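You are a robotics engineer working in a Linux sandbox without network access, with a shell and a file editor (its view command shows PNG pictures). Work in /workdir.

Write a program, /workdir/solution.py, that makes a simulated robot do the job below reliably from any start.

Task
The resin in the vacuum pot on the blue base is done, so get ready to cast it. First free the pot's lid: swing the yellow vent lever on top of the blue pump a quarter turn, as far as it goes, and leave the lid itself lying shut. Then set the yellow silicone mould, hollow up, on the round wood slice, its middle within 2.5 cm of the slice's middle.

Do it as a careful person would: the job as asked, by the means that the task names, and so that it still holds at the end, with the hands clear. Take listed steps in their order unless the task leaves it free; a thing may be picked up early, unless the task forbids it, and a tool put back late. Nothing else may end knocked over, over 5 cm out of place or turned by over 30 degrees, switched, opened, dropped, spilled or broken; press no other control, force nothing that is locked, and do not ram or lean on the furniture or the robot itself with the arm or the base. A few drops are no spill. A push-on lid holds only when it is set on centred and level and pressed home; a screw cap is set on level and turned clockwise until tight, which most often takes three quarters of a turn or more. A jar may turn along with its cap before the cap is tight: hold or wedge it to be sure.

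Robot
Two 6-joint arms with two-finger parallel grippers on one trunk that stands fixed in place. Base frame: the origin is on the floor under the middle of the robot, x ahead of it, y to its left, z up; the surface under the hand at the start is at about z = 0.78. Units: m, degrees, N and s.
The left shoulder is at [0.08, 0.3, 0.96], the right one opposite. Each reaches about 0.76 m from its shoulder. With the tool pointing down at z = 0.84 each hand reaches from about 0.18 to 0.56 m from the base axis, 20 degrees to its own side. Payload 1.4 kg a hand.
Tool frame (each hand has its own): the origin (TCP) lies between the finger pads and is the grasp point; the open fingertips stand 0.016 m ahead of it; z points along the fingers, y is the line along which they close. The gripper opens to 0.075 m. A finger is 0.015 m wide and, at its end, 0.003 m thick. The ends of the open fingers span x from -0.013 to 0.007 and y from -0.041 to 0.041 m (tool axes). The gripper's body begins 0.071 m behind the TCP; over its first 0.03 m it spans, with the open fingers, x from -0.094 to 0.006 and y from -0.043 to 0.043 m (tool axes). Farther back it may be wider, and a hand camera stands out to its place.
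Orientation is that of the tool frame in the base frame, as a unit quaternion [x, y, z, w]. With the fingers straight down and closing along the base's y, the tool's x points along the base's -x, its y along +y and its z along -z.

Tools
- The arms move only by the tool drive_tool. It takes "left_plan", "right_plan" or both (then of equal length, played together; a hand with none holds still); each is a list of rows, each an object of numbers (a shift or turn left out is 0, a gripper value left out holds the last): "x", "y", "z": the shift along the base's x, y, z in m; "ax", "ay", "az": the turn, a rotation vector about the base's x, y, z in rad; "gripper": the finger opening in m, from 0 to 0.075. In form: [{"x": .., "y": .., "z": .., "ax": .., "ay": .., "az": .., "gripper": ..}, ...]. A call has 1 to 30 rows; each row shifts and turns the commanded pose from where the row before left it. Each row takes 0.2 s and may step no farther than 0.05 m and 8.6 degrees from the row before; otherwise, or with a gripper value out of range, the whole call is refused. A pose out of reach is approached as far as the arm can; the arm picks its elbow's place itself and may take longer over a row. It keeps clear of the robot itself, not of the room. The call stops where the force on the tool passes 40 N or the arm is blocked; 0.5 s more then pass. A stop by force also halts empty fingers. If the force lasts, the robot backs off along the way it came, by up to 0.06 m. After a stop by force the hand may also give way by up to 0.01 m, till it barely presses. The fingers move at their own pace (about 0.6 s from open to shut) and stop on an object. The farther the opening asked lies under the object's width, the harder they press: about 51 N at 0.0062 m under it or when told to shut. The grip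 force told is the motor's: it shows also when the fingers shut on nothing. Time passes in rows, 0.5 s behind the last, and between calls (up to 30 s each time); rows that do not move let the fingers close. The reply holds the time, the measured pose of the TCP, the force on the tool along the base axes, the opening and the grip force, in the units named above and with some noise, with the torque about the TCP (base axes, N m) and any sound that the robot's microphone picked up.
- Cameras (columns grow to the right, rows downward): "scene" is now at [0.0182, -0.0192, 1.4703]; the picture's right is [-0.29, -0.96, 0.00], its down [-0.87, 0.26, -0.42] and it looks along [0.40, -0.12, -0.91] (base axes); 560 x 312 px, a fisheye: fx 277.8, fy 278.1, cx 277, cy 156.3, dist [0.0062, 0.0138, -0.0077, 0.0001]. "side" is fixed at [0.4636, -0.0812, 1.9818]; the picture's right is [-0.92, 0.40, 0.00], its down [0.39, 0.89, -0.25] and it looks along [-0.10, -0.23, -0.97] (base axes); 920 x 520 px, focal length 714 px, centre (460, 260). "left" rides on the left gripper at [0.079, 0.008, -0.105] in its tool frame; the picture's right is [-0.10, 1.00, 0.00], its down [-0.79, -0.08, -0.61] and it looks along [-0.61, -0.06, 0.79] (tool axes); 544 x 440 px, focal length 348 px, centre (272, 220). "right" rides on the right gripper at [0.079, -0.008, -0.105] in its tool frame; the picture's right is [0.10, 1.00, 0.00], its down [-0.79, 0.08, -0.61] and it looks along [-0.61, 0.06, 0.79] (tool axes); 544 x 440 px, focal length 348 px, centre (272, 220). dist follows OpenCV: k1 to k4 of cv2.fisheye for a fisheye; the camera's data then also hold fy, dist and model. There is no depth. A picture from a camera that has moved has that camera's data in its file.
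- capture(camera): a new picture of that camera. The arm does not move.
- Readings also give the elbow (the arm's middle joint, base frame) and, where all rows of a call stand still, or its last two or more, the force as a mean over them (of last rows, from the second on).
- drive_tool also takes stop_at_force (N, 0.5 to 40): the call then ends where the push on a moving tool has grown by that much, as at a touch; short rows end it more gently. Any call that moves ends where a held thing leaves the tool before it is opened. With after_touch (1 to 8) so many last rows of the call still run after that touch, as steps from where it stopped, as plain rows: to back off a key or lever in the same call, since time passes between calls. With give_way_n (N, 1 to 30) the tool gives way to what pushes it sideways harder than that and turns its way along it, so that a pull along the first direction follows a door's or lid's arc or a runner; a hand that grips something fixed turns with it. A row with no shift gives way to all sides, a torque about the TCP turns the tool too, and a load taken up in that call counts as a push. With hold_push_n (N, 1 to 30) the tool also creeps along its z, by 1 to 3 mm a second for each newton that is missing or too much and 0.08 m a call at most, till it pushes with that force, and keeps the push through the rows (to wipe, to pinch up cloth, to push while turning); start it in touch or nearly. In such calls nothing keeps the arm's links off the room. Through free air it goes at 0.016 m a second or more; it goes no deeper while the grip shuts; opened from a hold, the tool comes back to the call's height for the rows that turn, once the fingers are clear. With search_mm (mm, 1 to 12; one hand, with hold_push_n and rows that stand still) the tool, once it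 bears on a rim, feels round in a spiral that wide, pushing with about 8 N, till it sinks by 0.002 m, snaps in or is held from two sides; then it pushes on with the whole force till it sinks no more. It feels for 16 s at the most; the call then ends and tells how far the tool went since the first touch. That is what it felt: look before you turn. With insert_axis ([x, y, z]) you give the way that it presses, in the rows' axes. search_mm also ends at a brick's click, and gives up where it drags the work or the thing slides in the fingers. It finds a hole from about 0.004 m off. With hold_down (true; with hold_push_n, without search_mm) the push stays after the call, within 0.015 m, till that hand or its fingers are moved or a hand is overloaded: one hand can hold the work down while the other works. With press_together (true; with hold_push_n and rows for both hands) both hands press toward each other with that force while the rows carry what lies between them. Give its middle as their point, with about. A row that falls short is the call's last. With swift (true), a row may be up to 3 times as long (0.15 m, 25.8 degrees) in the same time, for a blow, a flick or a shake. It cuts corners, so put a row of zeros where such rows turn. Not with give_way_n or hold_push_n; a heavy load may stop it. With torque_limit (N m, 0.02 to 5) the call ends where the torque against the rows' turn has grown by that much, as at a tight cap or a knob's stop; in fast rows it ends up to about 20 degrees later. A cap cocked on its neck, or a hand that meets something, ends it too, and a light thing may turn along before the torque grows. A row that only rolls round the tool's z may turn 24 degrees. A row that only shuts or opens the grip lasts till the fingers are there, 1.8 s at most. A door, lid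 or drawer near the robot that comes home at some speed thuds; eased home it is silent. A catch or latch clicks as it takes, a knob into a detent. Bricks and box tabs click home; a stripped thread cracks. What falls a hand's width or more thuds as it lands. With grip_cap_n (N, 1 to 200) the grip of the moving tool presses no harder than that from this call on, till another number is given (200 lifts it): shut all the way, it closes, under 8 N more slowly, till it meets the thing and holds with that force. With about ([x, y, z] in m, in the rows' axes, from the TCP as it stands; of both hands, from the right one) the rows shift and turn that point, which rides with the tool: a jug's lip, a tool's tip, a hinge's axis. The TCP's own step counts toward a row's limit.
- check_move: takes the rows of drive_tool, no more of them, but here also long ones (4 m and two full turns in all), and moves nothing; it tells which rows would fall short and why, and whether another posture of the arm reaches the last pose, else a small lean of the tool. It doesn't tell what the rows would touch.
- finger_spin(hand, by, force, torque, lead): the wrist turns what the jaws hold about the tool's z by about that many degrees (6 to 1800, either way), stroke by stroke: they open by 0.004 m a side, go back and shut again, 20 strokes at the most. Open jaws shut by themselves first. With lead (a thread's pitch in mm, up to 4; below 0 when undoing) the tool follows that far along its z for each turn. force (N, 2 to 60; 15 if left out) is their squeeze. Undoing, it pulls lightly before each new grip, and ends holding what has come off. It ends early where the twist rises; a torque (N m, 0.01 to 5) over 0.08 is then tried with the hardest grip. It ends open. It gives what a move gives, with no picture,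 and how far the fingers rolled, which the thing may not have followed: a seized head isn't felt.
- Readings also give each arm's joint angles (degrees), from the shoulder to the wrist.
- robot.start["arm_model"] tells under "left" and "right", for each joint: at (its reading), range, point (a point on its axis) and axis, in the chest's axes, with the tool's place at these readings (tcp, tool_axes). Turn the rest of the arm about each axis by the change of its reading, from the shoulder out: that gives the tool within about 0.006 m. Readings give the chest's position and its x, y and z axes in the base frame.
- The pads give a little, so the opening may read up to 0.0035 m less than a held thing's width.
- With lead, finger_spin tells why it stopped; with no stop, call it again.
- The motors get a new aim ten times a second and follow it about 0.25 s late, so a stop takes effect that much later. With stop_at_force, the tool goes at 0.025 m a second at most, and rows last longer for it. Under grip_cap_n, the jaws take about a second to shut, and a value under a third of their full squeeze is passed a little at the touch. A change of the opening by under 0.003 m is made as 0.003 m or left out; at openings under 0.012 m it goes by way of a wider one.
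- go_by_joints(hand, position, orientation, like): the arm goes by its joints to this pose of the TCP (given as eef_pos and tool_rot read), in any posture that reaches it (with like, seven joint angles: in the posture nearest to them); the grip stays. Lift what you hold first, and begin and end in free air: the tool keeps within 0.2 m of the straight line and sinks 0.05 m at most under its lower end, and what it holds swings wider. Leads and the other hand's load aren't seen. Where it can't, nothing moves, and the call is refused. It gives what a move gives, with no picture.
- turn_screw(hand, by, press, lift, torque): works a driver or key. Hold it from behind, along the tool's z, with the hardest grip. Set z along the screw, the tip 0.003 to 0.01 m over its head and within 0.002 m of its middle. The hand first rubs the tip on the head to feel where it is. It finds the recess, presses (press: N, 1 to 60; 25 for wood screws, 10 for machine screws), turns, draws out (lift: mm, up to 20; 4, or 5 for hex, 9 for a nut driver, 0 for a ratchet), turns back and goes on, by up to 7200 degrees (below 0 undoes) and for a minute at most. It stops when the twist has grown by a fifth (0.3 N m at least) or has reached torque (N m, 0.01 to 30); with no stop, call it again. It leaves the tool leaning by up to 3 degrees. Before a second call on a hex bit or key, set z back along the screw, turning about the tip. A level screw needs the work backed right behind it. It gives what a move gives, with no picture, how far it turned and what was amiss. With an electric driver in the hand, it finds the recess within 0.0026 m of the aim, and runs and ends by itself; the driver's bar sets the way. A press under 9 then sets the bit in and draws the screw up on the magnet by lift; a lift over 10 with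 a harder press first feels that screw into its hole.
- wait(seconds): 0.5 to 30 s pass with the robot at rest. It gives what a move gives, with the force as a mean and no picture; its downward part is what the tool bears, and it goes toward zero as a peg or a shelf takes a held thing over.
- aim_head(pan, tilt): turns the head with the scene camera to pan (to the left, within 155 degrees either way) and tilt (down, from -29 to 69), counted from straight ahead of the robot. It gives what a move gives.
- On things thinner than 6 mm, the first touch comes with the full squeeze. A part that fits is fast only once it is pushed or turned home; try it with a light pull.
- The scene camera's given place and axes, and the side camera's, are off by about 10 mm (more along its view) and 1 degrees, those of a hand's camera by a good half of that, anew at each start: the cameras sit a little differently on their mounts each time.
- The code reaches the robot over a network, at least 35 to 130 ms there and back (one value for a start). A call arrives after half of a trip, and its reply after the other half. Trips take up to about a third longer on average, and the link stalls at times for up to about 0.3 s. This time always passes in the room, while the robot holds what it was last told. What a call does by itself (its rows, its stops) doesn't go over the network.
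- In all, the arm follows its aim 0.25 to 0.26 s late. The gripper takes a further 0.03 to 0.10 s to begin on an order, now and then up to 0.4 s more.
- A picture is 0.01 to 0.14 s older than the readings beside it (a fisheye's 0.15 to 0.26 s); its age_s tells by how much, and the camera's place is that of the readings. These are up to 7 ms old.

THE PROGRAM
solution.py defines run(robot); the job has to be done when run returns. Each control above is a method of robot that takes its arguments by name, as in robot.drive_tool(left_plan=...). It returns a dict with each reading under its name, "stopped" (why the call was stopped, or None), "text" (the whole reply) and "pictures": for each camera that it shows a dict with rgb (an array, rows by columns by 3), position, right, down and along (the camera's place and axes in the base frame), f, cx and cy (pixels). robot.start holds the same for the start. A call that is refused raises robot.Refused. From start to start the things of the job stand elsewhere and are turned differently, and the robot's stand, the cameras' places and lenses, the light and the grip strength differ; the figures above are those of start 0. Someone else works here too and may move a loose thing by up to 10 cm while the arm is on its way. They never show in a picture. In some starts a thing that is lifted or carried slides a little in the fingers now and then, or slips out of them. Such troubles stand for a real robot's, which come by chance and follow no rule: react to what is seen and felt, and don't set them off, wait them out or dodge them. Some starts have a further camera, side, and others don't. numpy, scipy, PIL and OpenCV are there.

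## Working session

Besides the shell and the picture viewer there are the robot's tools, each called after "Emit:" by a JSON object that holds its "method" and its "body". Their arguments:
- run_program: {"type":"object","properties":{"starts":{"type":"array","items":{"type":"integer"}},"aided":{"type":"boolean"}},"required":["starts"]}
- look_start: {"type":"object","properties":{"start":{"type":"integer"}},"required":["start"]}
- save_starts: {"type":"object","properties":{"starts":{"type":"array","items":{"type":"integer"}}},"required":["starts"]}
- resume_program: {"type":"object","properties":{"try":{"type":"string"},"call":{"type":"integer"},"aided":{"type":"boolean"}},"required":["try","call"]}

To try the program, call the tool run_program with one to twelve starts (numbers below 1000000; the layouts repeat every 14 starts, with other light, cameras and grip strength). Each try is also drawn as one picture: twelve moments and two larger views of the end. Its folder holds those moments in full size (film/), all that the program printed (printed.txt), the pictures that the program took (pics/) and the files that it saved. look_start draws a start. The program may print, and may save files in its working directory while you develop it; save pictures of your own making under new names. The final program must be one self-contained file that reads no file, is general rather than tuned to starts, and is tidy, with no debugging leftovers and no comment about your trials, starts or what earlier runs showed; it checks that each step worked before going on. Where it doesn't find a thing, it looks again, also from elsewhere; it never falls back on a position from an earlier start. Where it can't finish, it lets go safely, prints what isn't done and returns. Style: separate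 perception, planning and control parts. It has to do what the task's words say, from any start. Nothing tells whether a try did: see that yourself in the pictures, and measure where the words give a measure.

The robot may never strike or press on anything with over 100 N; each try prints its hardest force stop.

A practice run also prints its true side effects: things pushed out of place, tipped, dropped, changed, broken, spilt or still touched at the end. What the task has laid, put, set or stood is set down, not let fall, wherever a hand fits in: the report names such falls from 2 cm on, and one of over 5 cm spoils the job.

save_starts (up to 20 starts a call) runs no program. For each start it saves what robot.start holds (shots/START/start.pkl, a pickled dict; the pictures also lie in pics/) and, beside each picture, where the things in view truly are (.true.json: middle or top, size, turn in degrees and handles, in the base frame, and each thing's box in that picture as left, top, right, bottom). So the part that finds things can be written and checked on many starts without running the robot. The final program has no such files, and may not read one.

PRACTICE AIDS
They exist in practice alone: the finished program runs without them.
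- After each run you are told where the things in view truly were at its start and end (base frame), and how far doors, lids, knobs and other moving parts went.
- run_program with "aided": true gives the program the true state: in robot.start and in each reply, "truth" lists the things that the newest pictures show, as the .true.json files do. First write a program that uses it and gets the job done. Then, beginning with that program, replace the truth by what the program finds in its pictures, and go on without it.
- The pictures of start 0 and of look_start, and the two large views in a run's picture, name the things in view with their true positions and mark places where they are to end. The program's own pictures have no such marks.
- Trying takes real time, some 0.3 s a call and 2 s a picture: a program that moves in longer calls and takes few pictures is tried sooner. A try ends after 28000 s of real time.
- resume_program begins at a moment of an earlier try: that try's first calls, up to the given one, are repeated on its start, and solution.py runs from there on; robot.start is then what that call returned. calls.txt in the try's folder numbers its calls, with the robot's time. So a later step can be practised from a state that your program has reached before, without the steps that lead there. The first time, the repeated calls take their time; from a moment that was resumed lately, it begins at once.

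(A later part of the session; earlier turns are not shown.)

View /workdir/dev/m0.png

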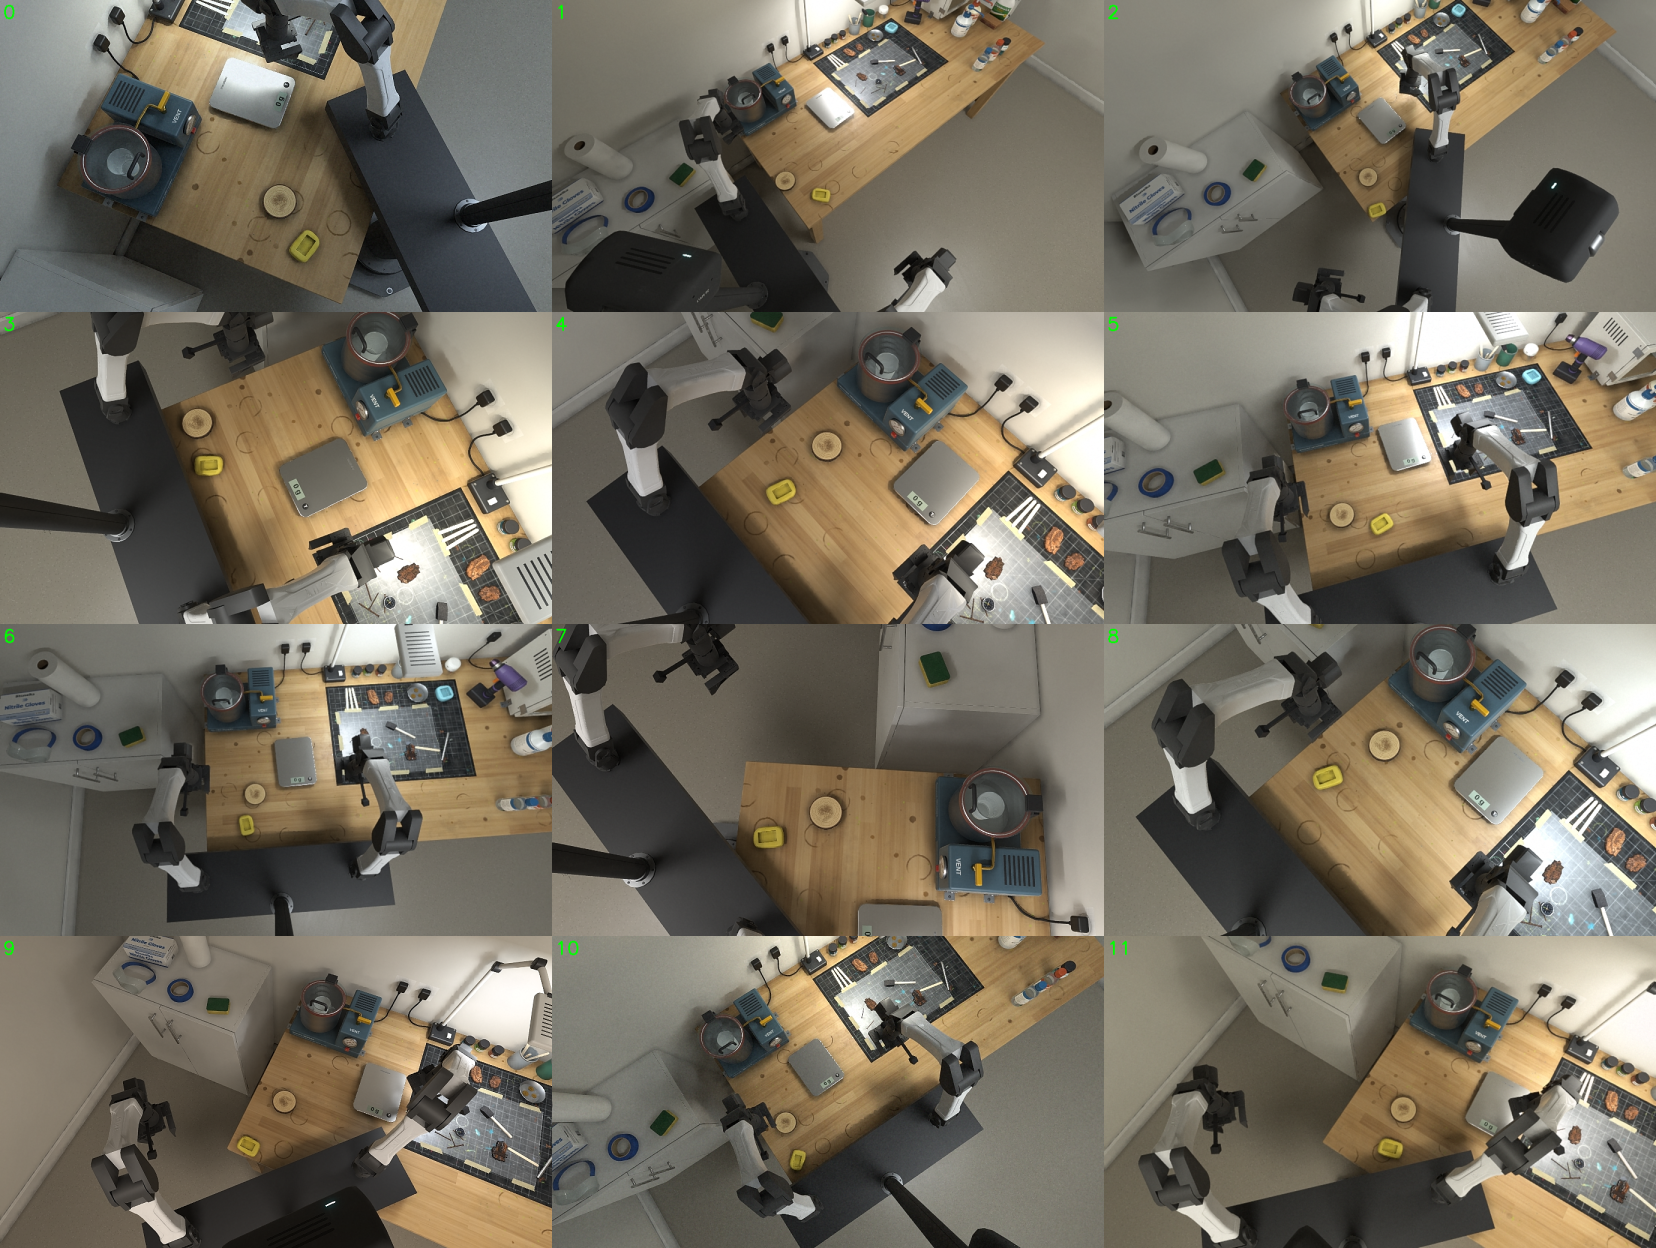

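View /workdir/dev/m1.png

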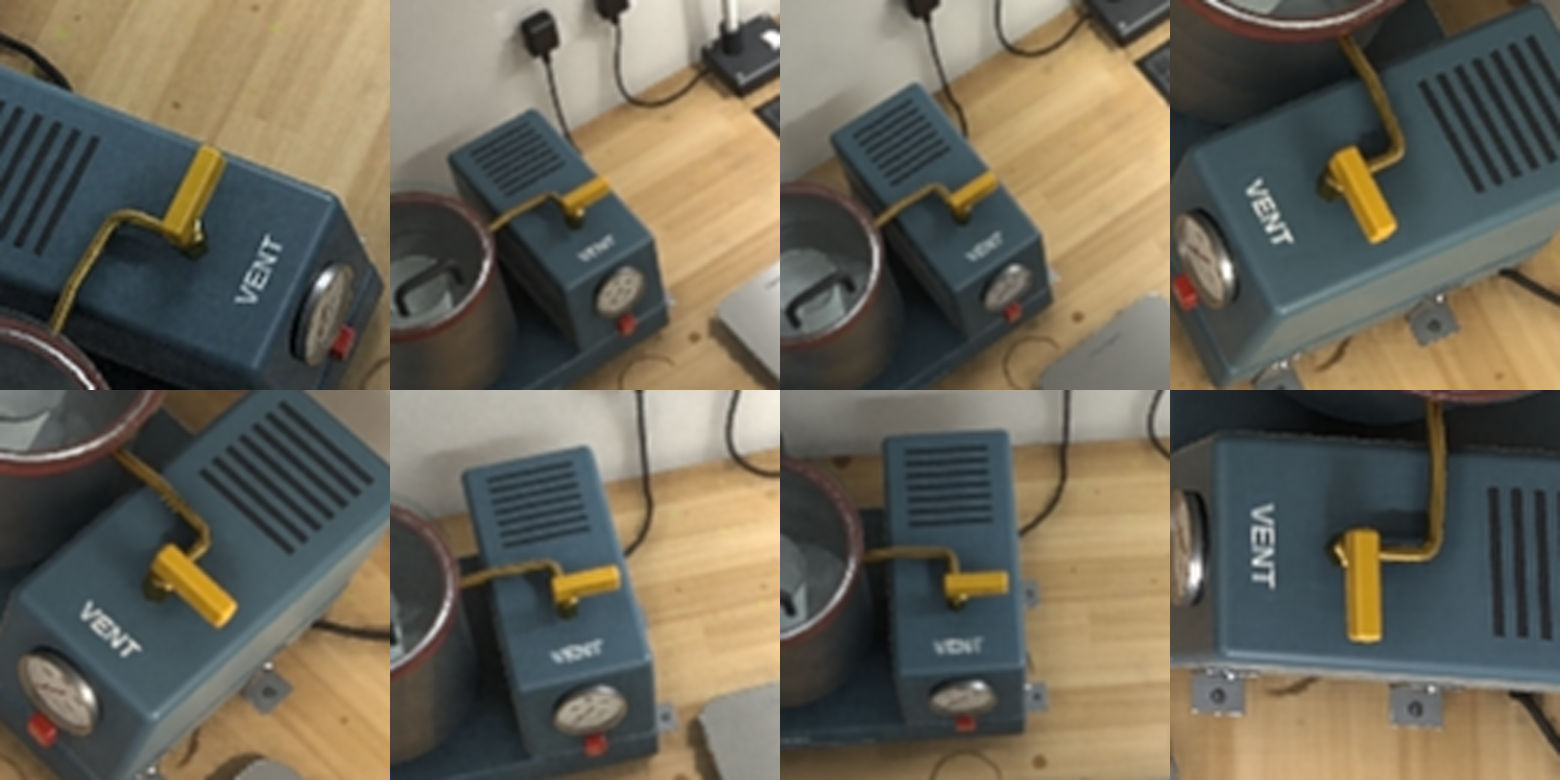

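```bash
cd /workdir; cat > dev/kin.py <<'E'
import numpy as np, pickle
from scipy.spatial.transform import Rotation as Rot
from scipy.optimize import least_squares
class Arm:
    def __init__(s,start,side):
        m=start['arm_model'][side]
        s.at=np.array(m['at']); s.rng=np.array(m['range']); s.pt=np.array(m['point'])+start['chest position']; s.ax=np.array(m['axis'])
        s.tcp=np.array(m['tcp'])+start['chest position']; s.R=Rot.from_matrix(np.array(m['tool_axes']).T).as_matrix()
    def fk(s,q,pts=False):
        R=np.eye(3);t=np.zeros(3);P=[]
        for i in range(7):
            P.append(R@s.pt[i]+t)
            if i==2: continue
            r=Rot.from_rotvec(s.ax[i]/np.linalg.norm(s.ax[i])*np.radians(q[i]-s.at[i])).as_matrix()
            t=R@(s.pt[i]-r@s.pt[i])+t; R=R@r
        if pts: return R@s.tcp+t,R@s.R,np.array(P)
        return R@s.tcp+t,R@s.R
    def ik(s,p,R,q0=None):
        idx=[0,1,3,4,5,6]
        q0=np.array(s.at if q0 is None else q0,float)
        def full(x):
            q=np.zeros(7);q[idx]=x;return q
        def f(x):
            a,b=s.fk(full(x)); return np.r_[(a-p)*1000,np.degrees(Rot.from_matrix(b@R.T).as_rotvec())]
        r=least_squares(f,np.clip(q0[idx],s.rng[idx,0]+.1,s.rng[idx,1]-.1),bounds=(s.rng[idx,0],s.rng[idx,1]))
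        return full(r.x),np.linalg.norm(r.fun[:3]),np.linalg.norm(r.fun[3:])
def ori(az,pitch,roll=0):
    """tool pointing along azimuth az, pitch below horizontal; roll about tool z"""
    a,p=np.radians([az,pitch])
    z=np.array([np.cos(a)*np.cos(p),np.sin(a)*np.cos(p),-np.sin(p)]); y=np.array([-np.sin(a),np.cos(a),0]); x=np.cross(y,z)
    return np.c_[x,y,z]@Rot.from_euler('z',roll,degrees=True).as_matrix()
if __name__=='__main__':
    np.set_printoptions(precision=4,suppress=True,linewidth=150)
    d=pickle.load(open('shots/3/start.pkl','rb'))
    for side in ['left','right']:
        A=Arm(d,side)
        print(side,A.at); print(A.pt,A.ax,A.tcp)
        for q in ([0,0,0,90,0,90,0],[0,90,0,2,0,90,0],[0,90,0,175,0,90,0],[0,90,0,90,0,90,0],[20,90,0,2,0,110,30]):
            p,R,P=A.fk(q,True); print(q,p,R[:,2],R[:,0],P[3],P[4])
E
python3 dev/kin.py
```

```text
left [-0.31 26.64  0.   93.11 60.3  89.58 -0.25]
[[0.0602 0.2999 0.9191]
 [0.0802 0.3    0.96  ]
 [0.0802 0.3    0.96  ]
 [0.1986 0.3006 1.196 ]
 [0.4411 0.3019 1.1265]
 [0.4805 0.3021 1.0524]
 [0.441  0.3017 1.0172]] [[ 0.      0.     -1.    ]
 [-0.0053  1.      0.    ]
 [ 0.      0.      0.    ]
 [-0.0053  1.      0.    ]
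 [-0.0053  1.      0.    ]
 [ 1.      0.0053 -0.0009]
 [ 0.0009  0.0073  1.    ]] [0.3969 0.3007 0.8862]
[0, 0, 0, 90, 0, 90, 0] [0.5656 0.2999 1.24  ] [ 1.     -0.0001 -0.0001] [-0.0001  0.     -1.    ] [0.0802 0.2999 1.224 ] [0.3252 0.2999 1.284 ]
[0, 90, 0, 2, 0, 90, 0] [0.8299 0.2999 0.959 ] [ 0.9994 -0.0001 -0.035 ] [-0.035   0.     -0.9994] [0.3442 0.2998 0.96  ] [0.5912 0.2998 1.0114]
[0, 90, 0, 175, 0, 90, 0] [-0.1379  0.3     0.9017] [-0.9962  0.0001 -0.0871] [-0.0871  0.      0.9962] [0.3442 0.2998 0.96  ] [0.1054 0.2999 0.8789]
[0, 90, 0, 90, 0, 90, 0] [0.3602 0.2999 0.4746] [-0.0001  0.     -1.    ] [-1.      0.0002  0.0001] [0.3442 0.2998 0.96  ] [0.4042 0.2998 0.715 ]
[20, 90, 0, 2, 0, 110, 30] [0.7936 0.0714 0.965 ] [ 0.9995  0.0001 -0.0329] [-0.0286 -0.4896 -0.8715] [0.3271 0.2027 0.96  ] [0.5592 0.1182 1.0114]
right [-0.23 26.72  0.   93.25 59.81 89.52 -0.45]
[[ 0.0602 -0.3001  0.9191]
 [ 0.0802 -0.3002  0.96  ]
 [ 0.0802 -0.3002  0.96  ]
 [ 0.1989 -0.3006  1.1958]
 [ 0.4411 -0.3016  1.1254]
 [ 0.4809 -0.3018  1.0516]
 [ 0.4415 -0.3013  1.0161]] [[ 0.      0.      1.    ]
 [ 0.004   1.      0.    ]
 [ 0.      0.      0.    ]
 [ 0.004   1.      0.    ]
 [ 0.004   1.      0.    ]
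 [-1.      0.004  -0.0039]
 [ 0.0039  0.0084 -1.    ]] [ 0.3981 -0.3004  0.8849]
[0, 0, 0, 90, 0, 90, 0] [ 0.5655 -0.3001  1.2401] [1.     0.0001 0.    ] [ 0. -0. -1.] [ 0.0802 -0.3     1.224 ] [ 0.3252 -0.3001  1.284 ]
[0, 90, 0, 2, 0, 90, 0] [ 0.8298 -0.3001  0.9591] [ 0.9994  0.0001 -0.0349] [-0.0349 -0.     -0.9994] [ 0.3442 -0.3     0.96  ] [ 0.5911 -0.3001  1.0114]
[0, 90, 0, 175, 0, 90, 0] [-0.1379 -0.3001  0.9017] [-0.9962  0.     -0.0872] [-0.0872 -0.      0.9962] [ 0.3442 -0.3     0.96  ] [ 0.1054 -0.3001  0.8789]
[0, 90, 0, 90, 0, 90, 0] [ 0.3603 -0.3001  0.4747] [ 0.  0. -1.] [-1. -0. -0.] [ 0.3442 -0.3     0.96  ] [ 0.4042 -0.3001  0.715 ]
[20, 90, 0, 2, 0, 110, 30] [ 0.7936 -0.0717  0.9651] [ 0.9995 -0.0001 -0.0328] [-0.0285  0.4896 -0.8715] [ 0.327  -0.2029  0.96  ] [ 0.5591 -0.1185  1.0114]
```

```bash
cd /workdir; cat > dev/head.py <<'E'
import numpy as np, pickle, time
from scipy.spatial.transform import Rotation as Rot
np.set_printoptions(precision=4,suppress=True,linewidth=150)
def ori(az,pitch,roll=0):
    a,p=np.radians([az,pitch])
    z=np.array([np.cos(a)*np.cos(p),np.sin(a)*np.cos(p),-np.sin(p)]); y=np.array([-np.sin(a),np.cos(a),0]); x=np.cross(y,z)
    return np.c_[x,y,z]@Rot.from_euler('z',roll,degrees=True).as_matrix()
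def quat(R): return [float(v) for v in Rot.from_matrix(R).as_quat()]
def goj(robot,hand,p,R,**k):
    try:
        r=robot.go_by_joints(hand=hand,position=[float(v) for v in p],orientation=quat(R),**k)
        print('goj',hand,np.array(p),'->',r[hand+'_eef_pos'],np.degrees(Rot.from_matrix(Rot.from_quat(r[hand+'_tool_rot']).as_matrix()@R.T).as_rotvec()),r[hand+'_joint angles'],r['stopped'],r['clock'])
        return r
    except robot.Refused as e:
        print('refused',e)
E
cat dev/head.py > solution.py; cat >> solution.py <<'E'
def run(robot):
    print([m for m in dir(robot) if not m.startswith('_')])
    r=robot.aim_head(pan=0,tilt=50); print(r['text'], list(r['pictures']))
    r=goj(robot,'left',[0.36,0.10,1.02],ori(-90,40)); print(r['text'])
    r=goj(robot,'right',[0.44,-0.13,0.97],ori(0,20))
    r=robot.capture(camera='left'); print(r['text'], list(r), list(r['pictures']))
    r=robot.drive_tool(right_plan=[{'gripper':0.0}]); print(r['text'], list(r['pictures']))
    r=robot.capture(camera='left')
    r=goj(robot,'right',[0.44,-0.13,0.97],ori(0,20,90))
    r=robot.capture(camera='left')
    r=robot.drive_tool(right_plan=[{'gripper':0.075}]); print(r['text'], list(r['pictures']))
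    r=robot.capture(camera='left')
    r=robot.capture(camera='side')
    r=robot.check_move(right_plan=[{'x':0.3},{'x':0.2}]); print(r)
E
```

```text
(no output)
```

Emit:
{"method": "run_program", "body": {"starts": [3], "aided": true}}

```text
start 3: the program ran to its end; ended at 9 s after 12 calls; force stops 0; side effects: none; picture: runs/002_start3/film.png
truly, at the start (base frame, m): vent valve middle [0.75, 0.005, 0.959], turned to 0.0 degrees (shut 0.0, open 90.0); yellow silicone mould middle [0.23, 0.075, 0.788], turned 70.0 degrees; large wood slice face top [0.247, 0.209, 0.794], turned -96.0 degrees; kitchen scale tare button middle [0.441, -0.152, 0.799], slid to -0.0 (shut 0.0, open 0.002); big rusty nail middle [0.506, -0.432, 0.786], turned -97.0 degrees; rusty nail middle [0.553, -0.38, 0.785], turned -73.0 degrees; rough wood slice middle [0.247, 0.209, 0.787], turned -46.0 degrees; rusty nail middle [0.508, -0.465, 0.785], turned 34.0 degrees; big rusty nail middle [0.484, -0.479, 0.786], turned 124.0 degrees; rusty nail middle [0.532, -0.484, 0.785], turned -117.0 degrees; rusty nail middle [0.618, -0.383, 0.785], turned -45.0 degrees; compass middle [0.546, -0.484, 0.79], turned -73.0 degrees; kitchen scale middle [0.525, -0.094, 0.789], turned -88.0 degrees; dry piece of bark middle [0.631, -0.438, 0.786], turned -90.0 degrees; resin-wet nail middle [0.52, -0.629, 0.792], turned -90.0 degrees; resin-wet nail middle [0.515, -0.631, 0.792], turned 91.0 degrees
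truly, at the end (base frame, m): vent valve middle [0.75, 0.005, 0.959], turned to 0.0 degrees (shut 0.0, open 90.0); yellow silicone mould middle [0.23, 0.075, 0.788], turned 70.0 degrees; large wood slice face top [0.247, 0.209, 0.794], turned -96.0 degrees; kitchen scale tare button middle [0.441, -0.152, 0.799], slid to -0.0 (shut 0.0, open 0.002); kitchen scale middle [0.525, -0.094, 0.789], turned -88.0 degrees; rough wood slice middle [0.247, 0.209, 0.787], turned -46.0 degrees; vacuum pump switch middle [0.685, 0.022, 0.838], turned to -14.0 degrees (shut -14.0, open 14.0); rusty nail middle [0.553, -0.38, 0.785], turned -73.0 degrees; big rusty nail middle [0.506, -0.432, 0.786], turned -97.0 degrees; rusty nail middle [0.618, -0.383, 0.785], turned -45.0 degrees; rusty nail middle [0.508, -0.465, 0.785], turned 34.0 degrees; big rusty nail middle [0.484, -0.479, 0.786], turned 124.0 degrees; dry piece of bark middle [0.631, -0.438, 0.786], turned -90.0 degrees; compass middle [0.546, -0.484, 0.79], turned -73.0 degrees
truly, parts that move: vent valve turns from 0 (shut) to 90 (open) degrees: 0 at the start, 0 to 0 on the way, 0 at the end; kitchen scale tare button slides from 0 (shut) to 2 (open) mm: -0 at the start, -0 to -0 on the way, -0 at the end; vacuum pump switch turns from -14 (shut) to 14 (open) degrees: -14 at the start, -14 to -14 on the way, -14 at the end
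'right hand would fall short': 'row 2 (row 2: the arm is stretched; short by 0.14 m and 0.0 degrees; no clear posture reaches the last pose from here)', 'truth': [{'name': 'vent valve', 'centre': [0.75, 0.005, 0.959], 'handles': [[0.75, -0.002, 0.96]], 'moves': 'turns', 'axis': [0.0, 0.0, -1.0], 'pivot': [0.75, 0.022, 0.951], 'now': 0.0, 'shut_open': [0.0, 90.0]}, {'name': 'yellow silicone mould', 'centre': [0.23, 0.075, 0.788], 'size': [0.061, 0.084, 0.016], 'yaw': 70.0, 'tilt': 0, 'foot_top_z': [0.78, 0.796]}, {'name': 'large wood slice face', 'top': [0.247, 0.209, 0.794], 'size': [0.052, 0.052], 'yaw': -96.0}, {'name': 'kitchen scale tare button', 'centre': [0.441, -0.152, 0.799], 'handles': [[0.441, -0.152, 0.801]], 'moves': 'slides', 'axis': [0.0, 0.0, -1.0], 'now': -0.0, 'shut_open': [0.0, 0.002]}, {'name': 'kitchen scale', 'centre': [0.525, -0.094, 0.789], 'size': [0.17, 0.22, 0.018], 'yaw': -88.0, 'tilt': 0, 'foot_top_z': [0.78, 0.798]}, {'name': 'rough wood slice', 'centre': [0.247, 0.209, 0.787], 'size': [0.095, 0.095, 0.014], 'yaw': -46.0, 'tilt': 0, 'foot_top_z': [0.78, 0.794]}, {'name': 'vacuum pump switch', 'centre': [0.685, 0.022, 0.838], 'handles': [[0.681, 0.022, 0.837]], 'moves': 'turns', 'axis': [0.0, 1.0, 0.0], 'pivot': [0.687, 0.022, 0.838], 'now': -14.0, 'shut_open': [-14.0, 14.0]}, {'name': 'rusty nail', 'centre': [0.553, -0.38, 0.785], 'size': [0.052, 0.006, 0.006], 'yaw': -73.0, 'tilt': 2, 'foot_top_z': [0.781, 0.789]}, {'name': 'big rusty nail', 'centre': [0.506, -0.432, 0.786], 'size': [0.064, 0.008, 0.008], 'yaw': -97.0, 'tilt': 2, 'foot_top_z': [0.781, 0.791]}, {'name': 'rusty nail', 'centre': [0.618, -0.383, 0.785], 'size': [0.05, 0.006, 0.006], 'yaw': -45.0, 'tilt': 2, 'foot_top_z': [0.781, 0.789]}, {'name': 'rusty nail', 'centre': [0.508,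 -0.465, 0.785], 'size': [0.052, 0.006, 0.006], 'yaw': 34.0, 'tilt': 2, 'foot_top_z': [0.781, 0.789]}, {'name': 'big rusty nail', 'centre': [0.484, -0.479, 0.786], 'size': [0.064, 0.008, 0.008], 'yaw': 124.0, 'tilt': 2, 'foot_top_z': [0.781, 0.791]}, {'name': 'dry piece of bark', 'centre': [0.631, -0.438, 0.786], 'size': [0.044, 0.07, 0.007], 'yaw': -90.0, 'tilt': 0, 'foot_top_z': [0.783, 0.79]}, {'name': 'rusty nail', 'centre': [0.532, -0.484, 0.785], 'size': [0.051, 0.006, 0.006], 'yaw': -117.0, 'tilt': 2, 'foot_top_z': [0.781, 0.789]}, {'name': 'compass', 'centre': [0.546, -0.484, 0.79], 'size': [0.035, 0.04, 0.01], 'yaw': -73.0, 'tilt': 8, 'foot_top_z': [0.782, 0.798]}], 'pictures': {}}
```

```bash
cd /workdir; ls runs/002_start3 runs/002_start3/pics; cut -c1-400 runs/002_start3/printed.txt | grep -v '^left_\|^chest\|^truth'| head -70; cat runs/002_start3/calls.txt | cut -c1-200
```

```text
runs/002_start3:
calls.txt
film
film.png
pics
printed.txt
solution.py

runs/002_start3/pics:
000_left.json
000_left.png
000_right.json
000_right.png
000_scene.json
000_scene.png
000_side.json
000_side.png
004_left.json
004_left.png
007_left.json
007_left.png
009_left.json
009_left.png
011_left.json
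011_left.png
012_side.json
012_side.png
['Refused', 'start']
clock: 1.6
right_eef_pos: [0.398, -0.3006, 0.885]
right_tool_rot: [-0.002, 1.0, 0.004, 0.002]
right_ft_force: [0.8, 0.1, -0.3]
right_wrist_torque: [0.01, -0.01, 0.04]
right_finger_gap: 0.075
right_grasp_force: 0.1
right_joint angles: [-0.3, 26.7, 0.0, 93.3, 59.8, 89.5, -0.5]
right_elbow: [0.199, -0.3009, 1.1961]
head pan, tilt: [-0.1, 50.0] []
goj left [0.36 0.1  1.02] -> [0.3618, 0.1004, 1.019] [0.0934 0.0977 0.4012] [18.5, 4.1, 0.0, 98.3, 56.5, 43.6, -62.0] None 2.7
clock: 2.7
right_eef_pos: [0.398, -0.3006, 0.8851]
right_tool_rot: [-0.002, 1.0, 0.004, 0.002]
right_ft_force: [-0.1, -0.6, 0.4]
right_wrist_torque: [0.0, -0.03, 0.02]
right_finger_gap: 0.075
right_grasp_force: 0.0
right_joint angles: [-0.3, 26.7, 0.0, 93.3, 59.8, 89.5, -0.5]
right_elbow: [0.199, -0.3009, 1.1961]
head pan, tilt: [-0.1, 50.0]
goj right [ 0.44 -0.13  0.97] -> [0.441, -0.1301, 0.9669] [-0.732   0.5227  0.0468] [35.4, -2.2, 0.0, 136.1, -19.2, 123.0, 13.3] None 4.0
taken ['stopped', 'text', 'taken', 'truth', 'pictures'] ['left']
clock: 5.5
right_eef_pos: [0.4407, -0.1299, 0.9679]
right_tool_rot: [-0.004, 0.821, -0.004, 0.571]
right_ft_force: [2.9, 1.0, 0.0]
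right_mean force: [3.14, 1.89, -0.3]
right_wrist_torque: [-0.04, 0.03, -0.04]
right_finger_gap: 0.0
right_grasp_force: 37.3
right_joint angles: [35.4, -2.4, 0.0, 136.1, -19.2, 123.0, 13.3]
right_elbow: [0.0669, -0.2951, 1.2239]
right joints allow a turn about the tool's z of: [100.0, -130.0]
head pan, tilt: [-0.1, 50.0] []
goj right [ 0.44 -0.13  0.97] -> [0.4407, -0.1285, 0.9682] [-0.5844  0.2816 -0.0134] [29.7, -3.9, 0.0, 149.4, -32.5, 117.9, 100.7] None 6.9
clock: 8.2
right_eef_pos: [0.4404, -0.1293, 0.9674]
right_tool_rot: [0.579, 0.583, 0.4, 0.406]
right_ft_force: [0.6, 0.3, -2.0]
right_mean force: [1.58, 1.63, -1.29]
right_wrist_torque: [-0.06, -0.05, 0.0]
right_finger_gap: 0.075
right_grasp_force: 0.1
right_joint angles: [29.6, -3.9, 0.0, 149.5, -32.5, 117.7, 100.7]
right_elbow: [0.0619, -0.299, 1.2231]
right joints allow a turn about the tool's z of: [10.0, -220.0]
head pan, tilt: [-0.1, 50.0] []
{'stopped': None, 'text': 'right hand would fall short: row 2 (row 2: the arm is stretched; short by 0.14 m and 0.0 degrees; no clear posture reaches the last pose from here)', 'right hand would fall short': 'row 2 (row 2: the arm is stretched; short by 0.14 m and 0.0 degrees; no clear posture reaches the last pose from here)', 'truth': [{'name': 'vent valve', 'centre': [0.75, 0.005, 0.959], 'hand
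1 1.6 s aim_head
2 2.7 s go_by_joints
3 4.0 s go_by_joints
4 4.1 s capture
5 5.5 s drive_tool
6 5.6 s capture
7 6.9 s go_by_joints
8 7.0 s capture
9 8.2 s drive_tool
10 8.3 s capture
11 8.4 s capture
12 8.6 s check_move
```

```bash
cd /workdir; cat > dev/mont.py <<'E'
import sys,cv2,numpy as np
# usage: mont.py out cols scale files...
out,cols,sc=sys.argv[1],int(sys.argv[2]),float(sys.argv[3]); fs=sys.argv[4:]
ims=[]
for f in fs:
    g=1
    if f.endswith(':g'): f=f[:-2]; g=0.6
    im=cv2.imread(f); im=((im/255.)**g*255).astype(np.uint8); im=cv2.resize(im,None,fx=sc,fy=sc,interpolation=cv2.INTER_AREA if sc<1 else cv2.INTER_CUBIC)
    cv2.putText(im,'/'.join(f.split('/')[-3::2])[:-4],(3,14),0,0.45,(0,255,0),1); ims.append(im)
h=max(i.shape[0] for i in ims);w=max(i.shape[1] for i in ims)
rows=-(-len(ims)//cols); M=np.zeros((rows*h,cols*w,3),np.uint8)
for k,i in enumerate(ims): M[k//cols*h:k//cols*h+i.shape[0],k%cols*w:k%cols*w+i.shape[1]]=i
cv2.imwrite(out,M)
E
P=runs/002_start3/pics; python3 dev/mont.py dev/m0.png 2 1.3 $P/004_left.png:g $P/007_left.png:g $P/009_left.png:g $P/011_left.png:g
```

```text
(no output)
```

View /workdir/dev/m0.png

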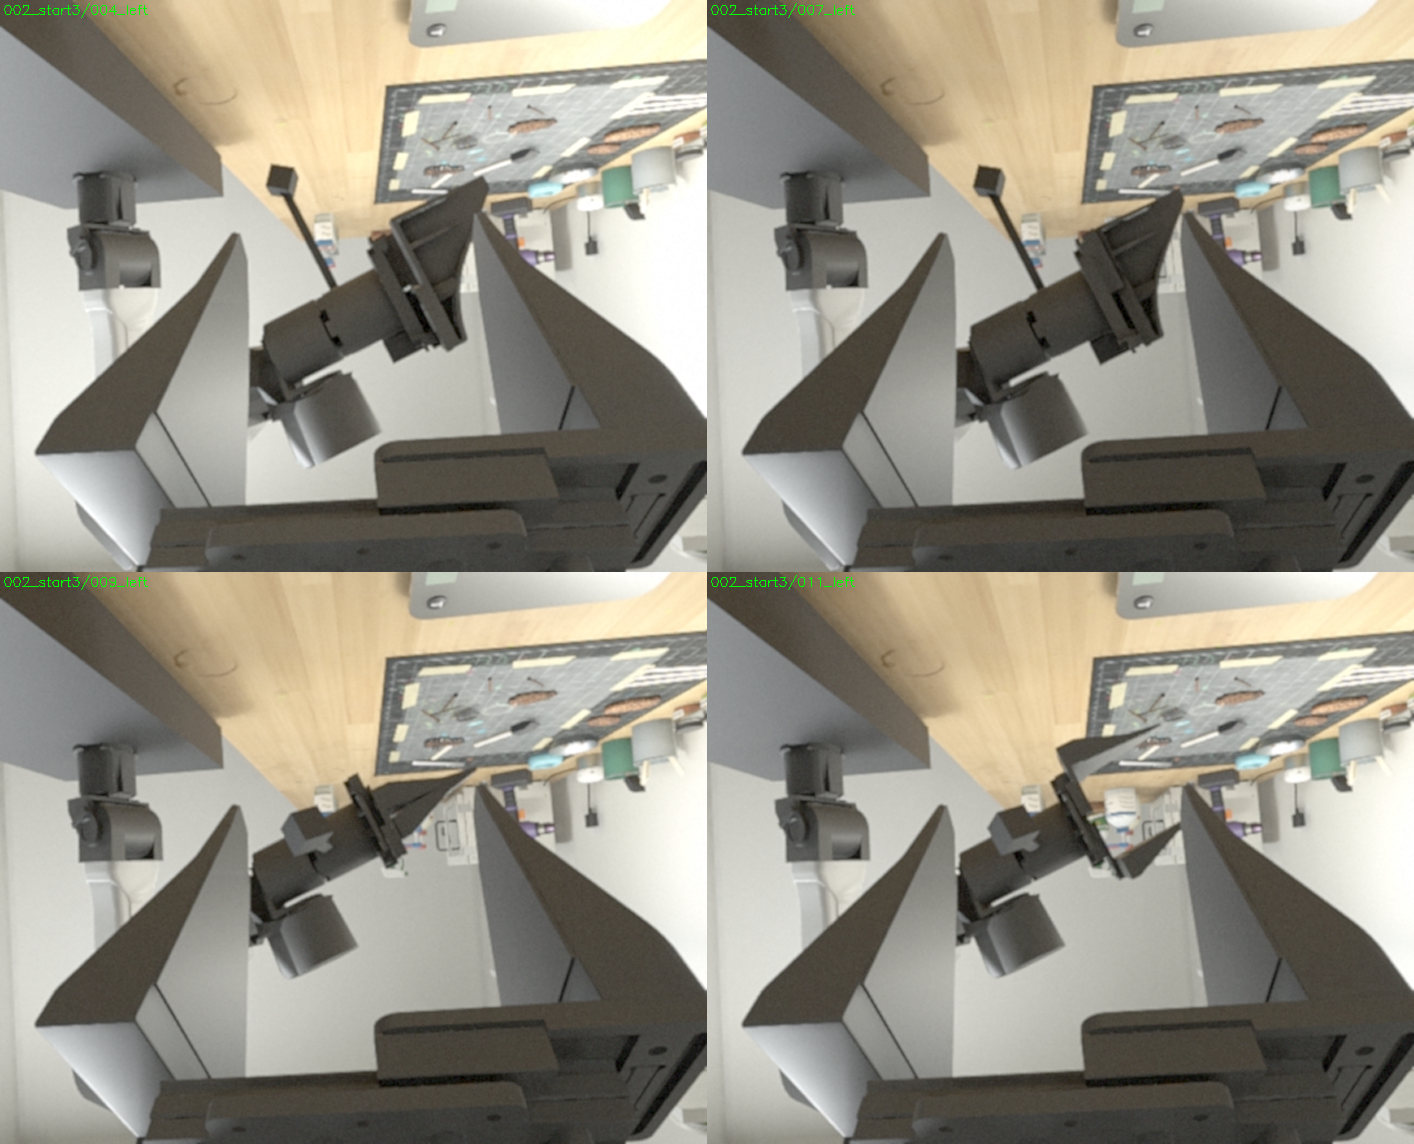

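```bash
cd /workdir; cat dev/head.py > solution.py; cat >> solution.py <<'E'
def run(robot):
    piv=np.array([0.546,-0.515,0.951]); h=-45
    Rp=Rot.from_euler('z',h,degrees=True).as_matrix()
    robot.aim_head(pan=-30,tilt=50)
    goj(robot,'right',[0.25,-0.55,1.05],ori(-45,80))
    for off,az,p,ro in [((-0.07,-0.01,0.06),10,65,0),((-0.03,-0.03,0.06),25,58,0),((-0.02,-0.07,0.04),70,40,0),((-0.04,-0.08,0.02),45,15,90),((-0.06,-0.04,0.02),10,10,-90),((-0.12,0.0,0.02),0,40,0)]:
        goj(robot,'right',piv+Rp@off,ori(az+h,p,ro))
        robot.capture(camera='right')
    goj(robot,'right',[0.33,-0.35,1.0],ori(0,90))
    goj(robot,'right',[0.37,-0.156,0.85],ori(0,90))
    robot.capture(camera='right')
    goj(robot,'right',[0.33,-0.35,1.0],ori(0,90))
    goj(robot,'left',[0.288,0.034,0.95],ori(-47,90))
    goj(robot,'left',[0.288,0.034,0.86],ori(-47,90))
    robot.capture(camera='left')
    goj(robot,'left',[0.288,0.034,0.825],ori(-47,90))
    robot.capture(camera='left')
    robot.capture(camera='scene')
E
```

```text
(no output)
```

Emit:
{"method": "run_program", "body": {"starts": [9]}}

```text
start 9: the program ran to its end; ended at 17 s after 24 calls; force stops 1, the hardest at 40 N; side effects: none; picture: runs/003_start9/film.png
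truly, at the start (base frame, m): vent valve middle [0.534, -0.527, 0.959], turned to 0.0 degrees (shut 0.0, open 90.0); yellow silicone mould middle [0.288, 0.034, 0.788], turned 133.0 degrees; large wood slice face top [0.4, -0.156, 0.794], turned -8.0 degrees; rusty nail middle [0.122, -0.659, 0.785], turned -118.0 degrees; rusty nail middle [0.166, -0.707, 0.785], turned -90.0 degrees; kitchen scale tare button middle [0.198, -0.506, 0.799], slid to -0.0 (shut 0.0, open 0.002); dry piece of bark middle [0.137, -0.756, 0.786], turned -135.0 degrees; big rusty nail middle [0.052, -0.663, 0.786], turned -142.0 degrees; kitchen scale middle [0.298, -0.525, 0.789], turned -133.0 degrees; rusty nail middle [0.031, -0.688, 0.785], turned -11.0 degrees; compass middle [0.044, -0.729, 0.79], turned -118.0 degrees; big rusty nail middle [0.003, -0.681, 0.786], turned 79.0 degrees; wooden stirring stick middle [0.309, -0.844, 0.784], turned -49.0 degrees; foam brush middle [0.025, -0.879, 0.79], turned -166.0 degrees; dry piece of bark middle [0.223, -0.93, 0.787], turned -121.0 degrees; resin-wet nail middle [-0.077, -0.812, 0.792], turned -135.0 degrees
truly, at the end (base frame, m): vent valve middle [0.534, -0.527, 0.959], turned to 0.0 degrees (shut 0.0, open 90.0); yellow silicone mould middle [0.288, 0.034, 0.788], turned 133.0 degrees; large wood slice face top [0.4, -0.156, 0.794], turned -8.0 degrees; rough wood slice middle [0.4, -0.156, 0.787], turned 42.0 degrees; vacuum pump switch middle [0.5, -0.469, 0.838], turned to -14.0 degrees (shut -14.0, open 14.0); kitchen scale middle [0.298, -0.525, 0.789], turned -133.0 degrees; kitchen scale tare button middle [0.198, -0.506, 0.799], slid to -0.0 (shut 0.0, open 0.002); degasser lid middle [0.697, -0.44, 0.954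], turned to -0.0 degrees (shut 0.0, open 100.0); plastic cup middle [0.694, -0.437, 0.871], turned -135.0 degrees
truly, parts that move: vent valve turns from 0 (shut) to 90 (open) degrees: 0 at the start, 0 to 0 on the way, 0 at the end; kitchen scale tare button slides from 0 (shut) to 2 (open) mm: -0 at the start, -0 to -0 on the way, -0 at the end; work lamp arm turns from 0 (shut) to -75 (open) degrees: 0 at the start, 0 to 0 on the way, 0 at the end; vacuum pump switch turns from -14 (shut) to 14 (open) degrees: -14 at the start, -14 to -14 on the way, -14 at the end; degasser lid turns from 0 (shut) to 100 (open) degrees: -0 at the start, -0 to -0 on the way, -0 at the end; vacuum gauge needle turns from 0 (shut) to 275 (open) degrees: -0 at the start, -0 to -0 on the way, -0 at the end; work lamp switch turns from -14 (shut) to 14 (open) degrees: 14 at the start, 14 to 14 on the way, 14 at the end
goj right [ 0.25 -0.55  1.05] -> [0.2481, -0.5502, 1.0492] [-0.0141  0.4371 -0.1261] [-52.5, 12.0, 0.0, 74.4, 83.9, 89.1, -7.4] None 2.5
goj right [ 0.4894 -0.4726  1.011 ] -> [0.4896, -0.4689, 1.0153] [ 0.1408 -0.3237  0.6107] [-20.7, 31.3, 0.0, 57.1, 66.9, 95.6, 12.6] None 3.7
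goj right [ 0.5036 -0.515   1.011 ] -> [0.5031, -0.5151, 1.0137] [-0.1038 -0.0644 -0.162 ] [-26.5, 31.1, 0.0, 60.1, 56.9, 86.7, -5.5] None 4.7
goj right [ 0.4824 -0.5504  0.991 ] -> [0.4827, -0.551, 0.9978] [-0.6577 -0.5482 -0.1365] [-41.3, 31.1, 0.0, 68.5, 53.9, 45.7, -55.6] None 5.8
goj right [ 0.4611 -0.5433  0.971 ] -> [0.4628, -0.5434, 0.9666] [ 0.2617  0.5794 -0.2079] [-49.8, 21.6, 0.0, 123.1, -31.3, 42.7, 72.7] None 7.4
goj right [ 0.4753 -0.5009  0.971 ] -> [0.4922, -0.5265, 0.9224] [104.883  -41.2154 -13.2601] [-37.0, 18.9, 0.0, 129.2, -39.2, 66.7, 19.5] stopped (right hand): the force on the tool passed its limit at 40 N (the readings are from after the stop); the commanded pose is now the measured one 8.9
goj right [ 0.4611 -0.4301  0.971 ] -> [0.4601, -0.4296, 0.9644] [0.0362 0.7902 0.2598] [-10.3, 4.8, 0.0, 113.6, 17.9, 115.7, 23.7] None 10.1
goj right [ 0.33 -0.35  1.  ] -> [0.3282, -0.3509, 1.0003] [-0.2292  0.2292 -0.3438] [-9.2, 9.9, 0.0, 89.3, 81.0, 90.3, -8.9] None 11.3
goj right [ 0.37  -0.156  0.85 ] -> [0.3729, -0.1541, 0.8546] [ 0.4584 -0.8021  0.4584] [22.2, 29.1, 0.0, 96.8, 53.2, 89.9, 21.8] None 12.5
goj right [ 0.33 -0.35  1.  ] -> [0.3304, -0.3497, 0.998] [-0.2292  0.2292 -0.    ] [-8.8, 10.4, 0.0, 89.2, 80.6, 90.3, -8.8] None 13.7
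goj left [0.288 0.034 0.95 ] -> [0.2861, 0.0336, 0.9499] [-0.3288  0.3928 -0.1341] [49.2, 27.3, 0.0, 77.4, 75.2, 89.5, 2.1] None 15.0
goj left [0.288 0.034 0.86 ] -> [0.288, 0.0299, 0.8633] [-1.0239 -0.0548 -0.18  ] [49.3, 30.9, 0.0, 91.8, 56.4, 89.5, 2.1] None 15.9
goj left [0.288 0.034 0.825] -> [0.2875, 0.0302, 0.8295] [-0.8137 -0.1463 -0.18  ] [49.3, 33.8, 0.0, 95.6, 49.9, 89.5, 2.2] None 16.8
```

```bash
cd /workdir; ls runs/003_start9/pics/*.png; P=runs/003_start9/pics; python3 dev/mont.py dev/m0.png 3 1.0 $(ls $P/*_right.png | tail -n +2) $(ls $P/*_left.png | tail -n +2)
```

```text
runs/003_start9/pics/000_left.png
runs/003_start9/pics/000_right.png
runs/003_start9/pics/000_scene.png
runs/003_start9/pics/000_side.png
runs/003_start9/pics/004_right.png
runs/003_start9/pics/006_right.png
runs/003_start9/pics/009_right.png
runs/003_start9/pics/011_right.png
runs/003_start9/pics/013_right.png
runs/003_start9/pics/015_right.png
runs/003_start9/pics/019_right.png
runs/003_start9/pics/023_left.png
runs/003_start9/pics/026_left.png
runs/003_start9/pics/027_scene.png
```

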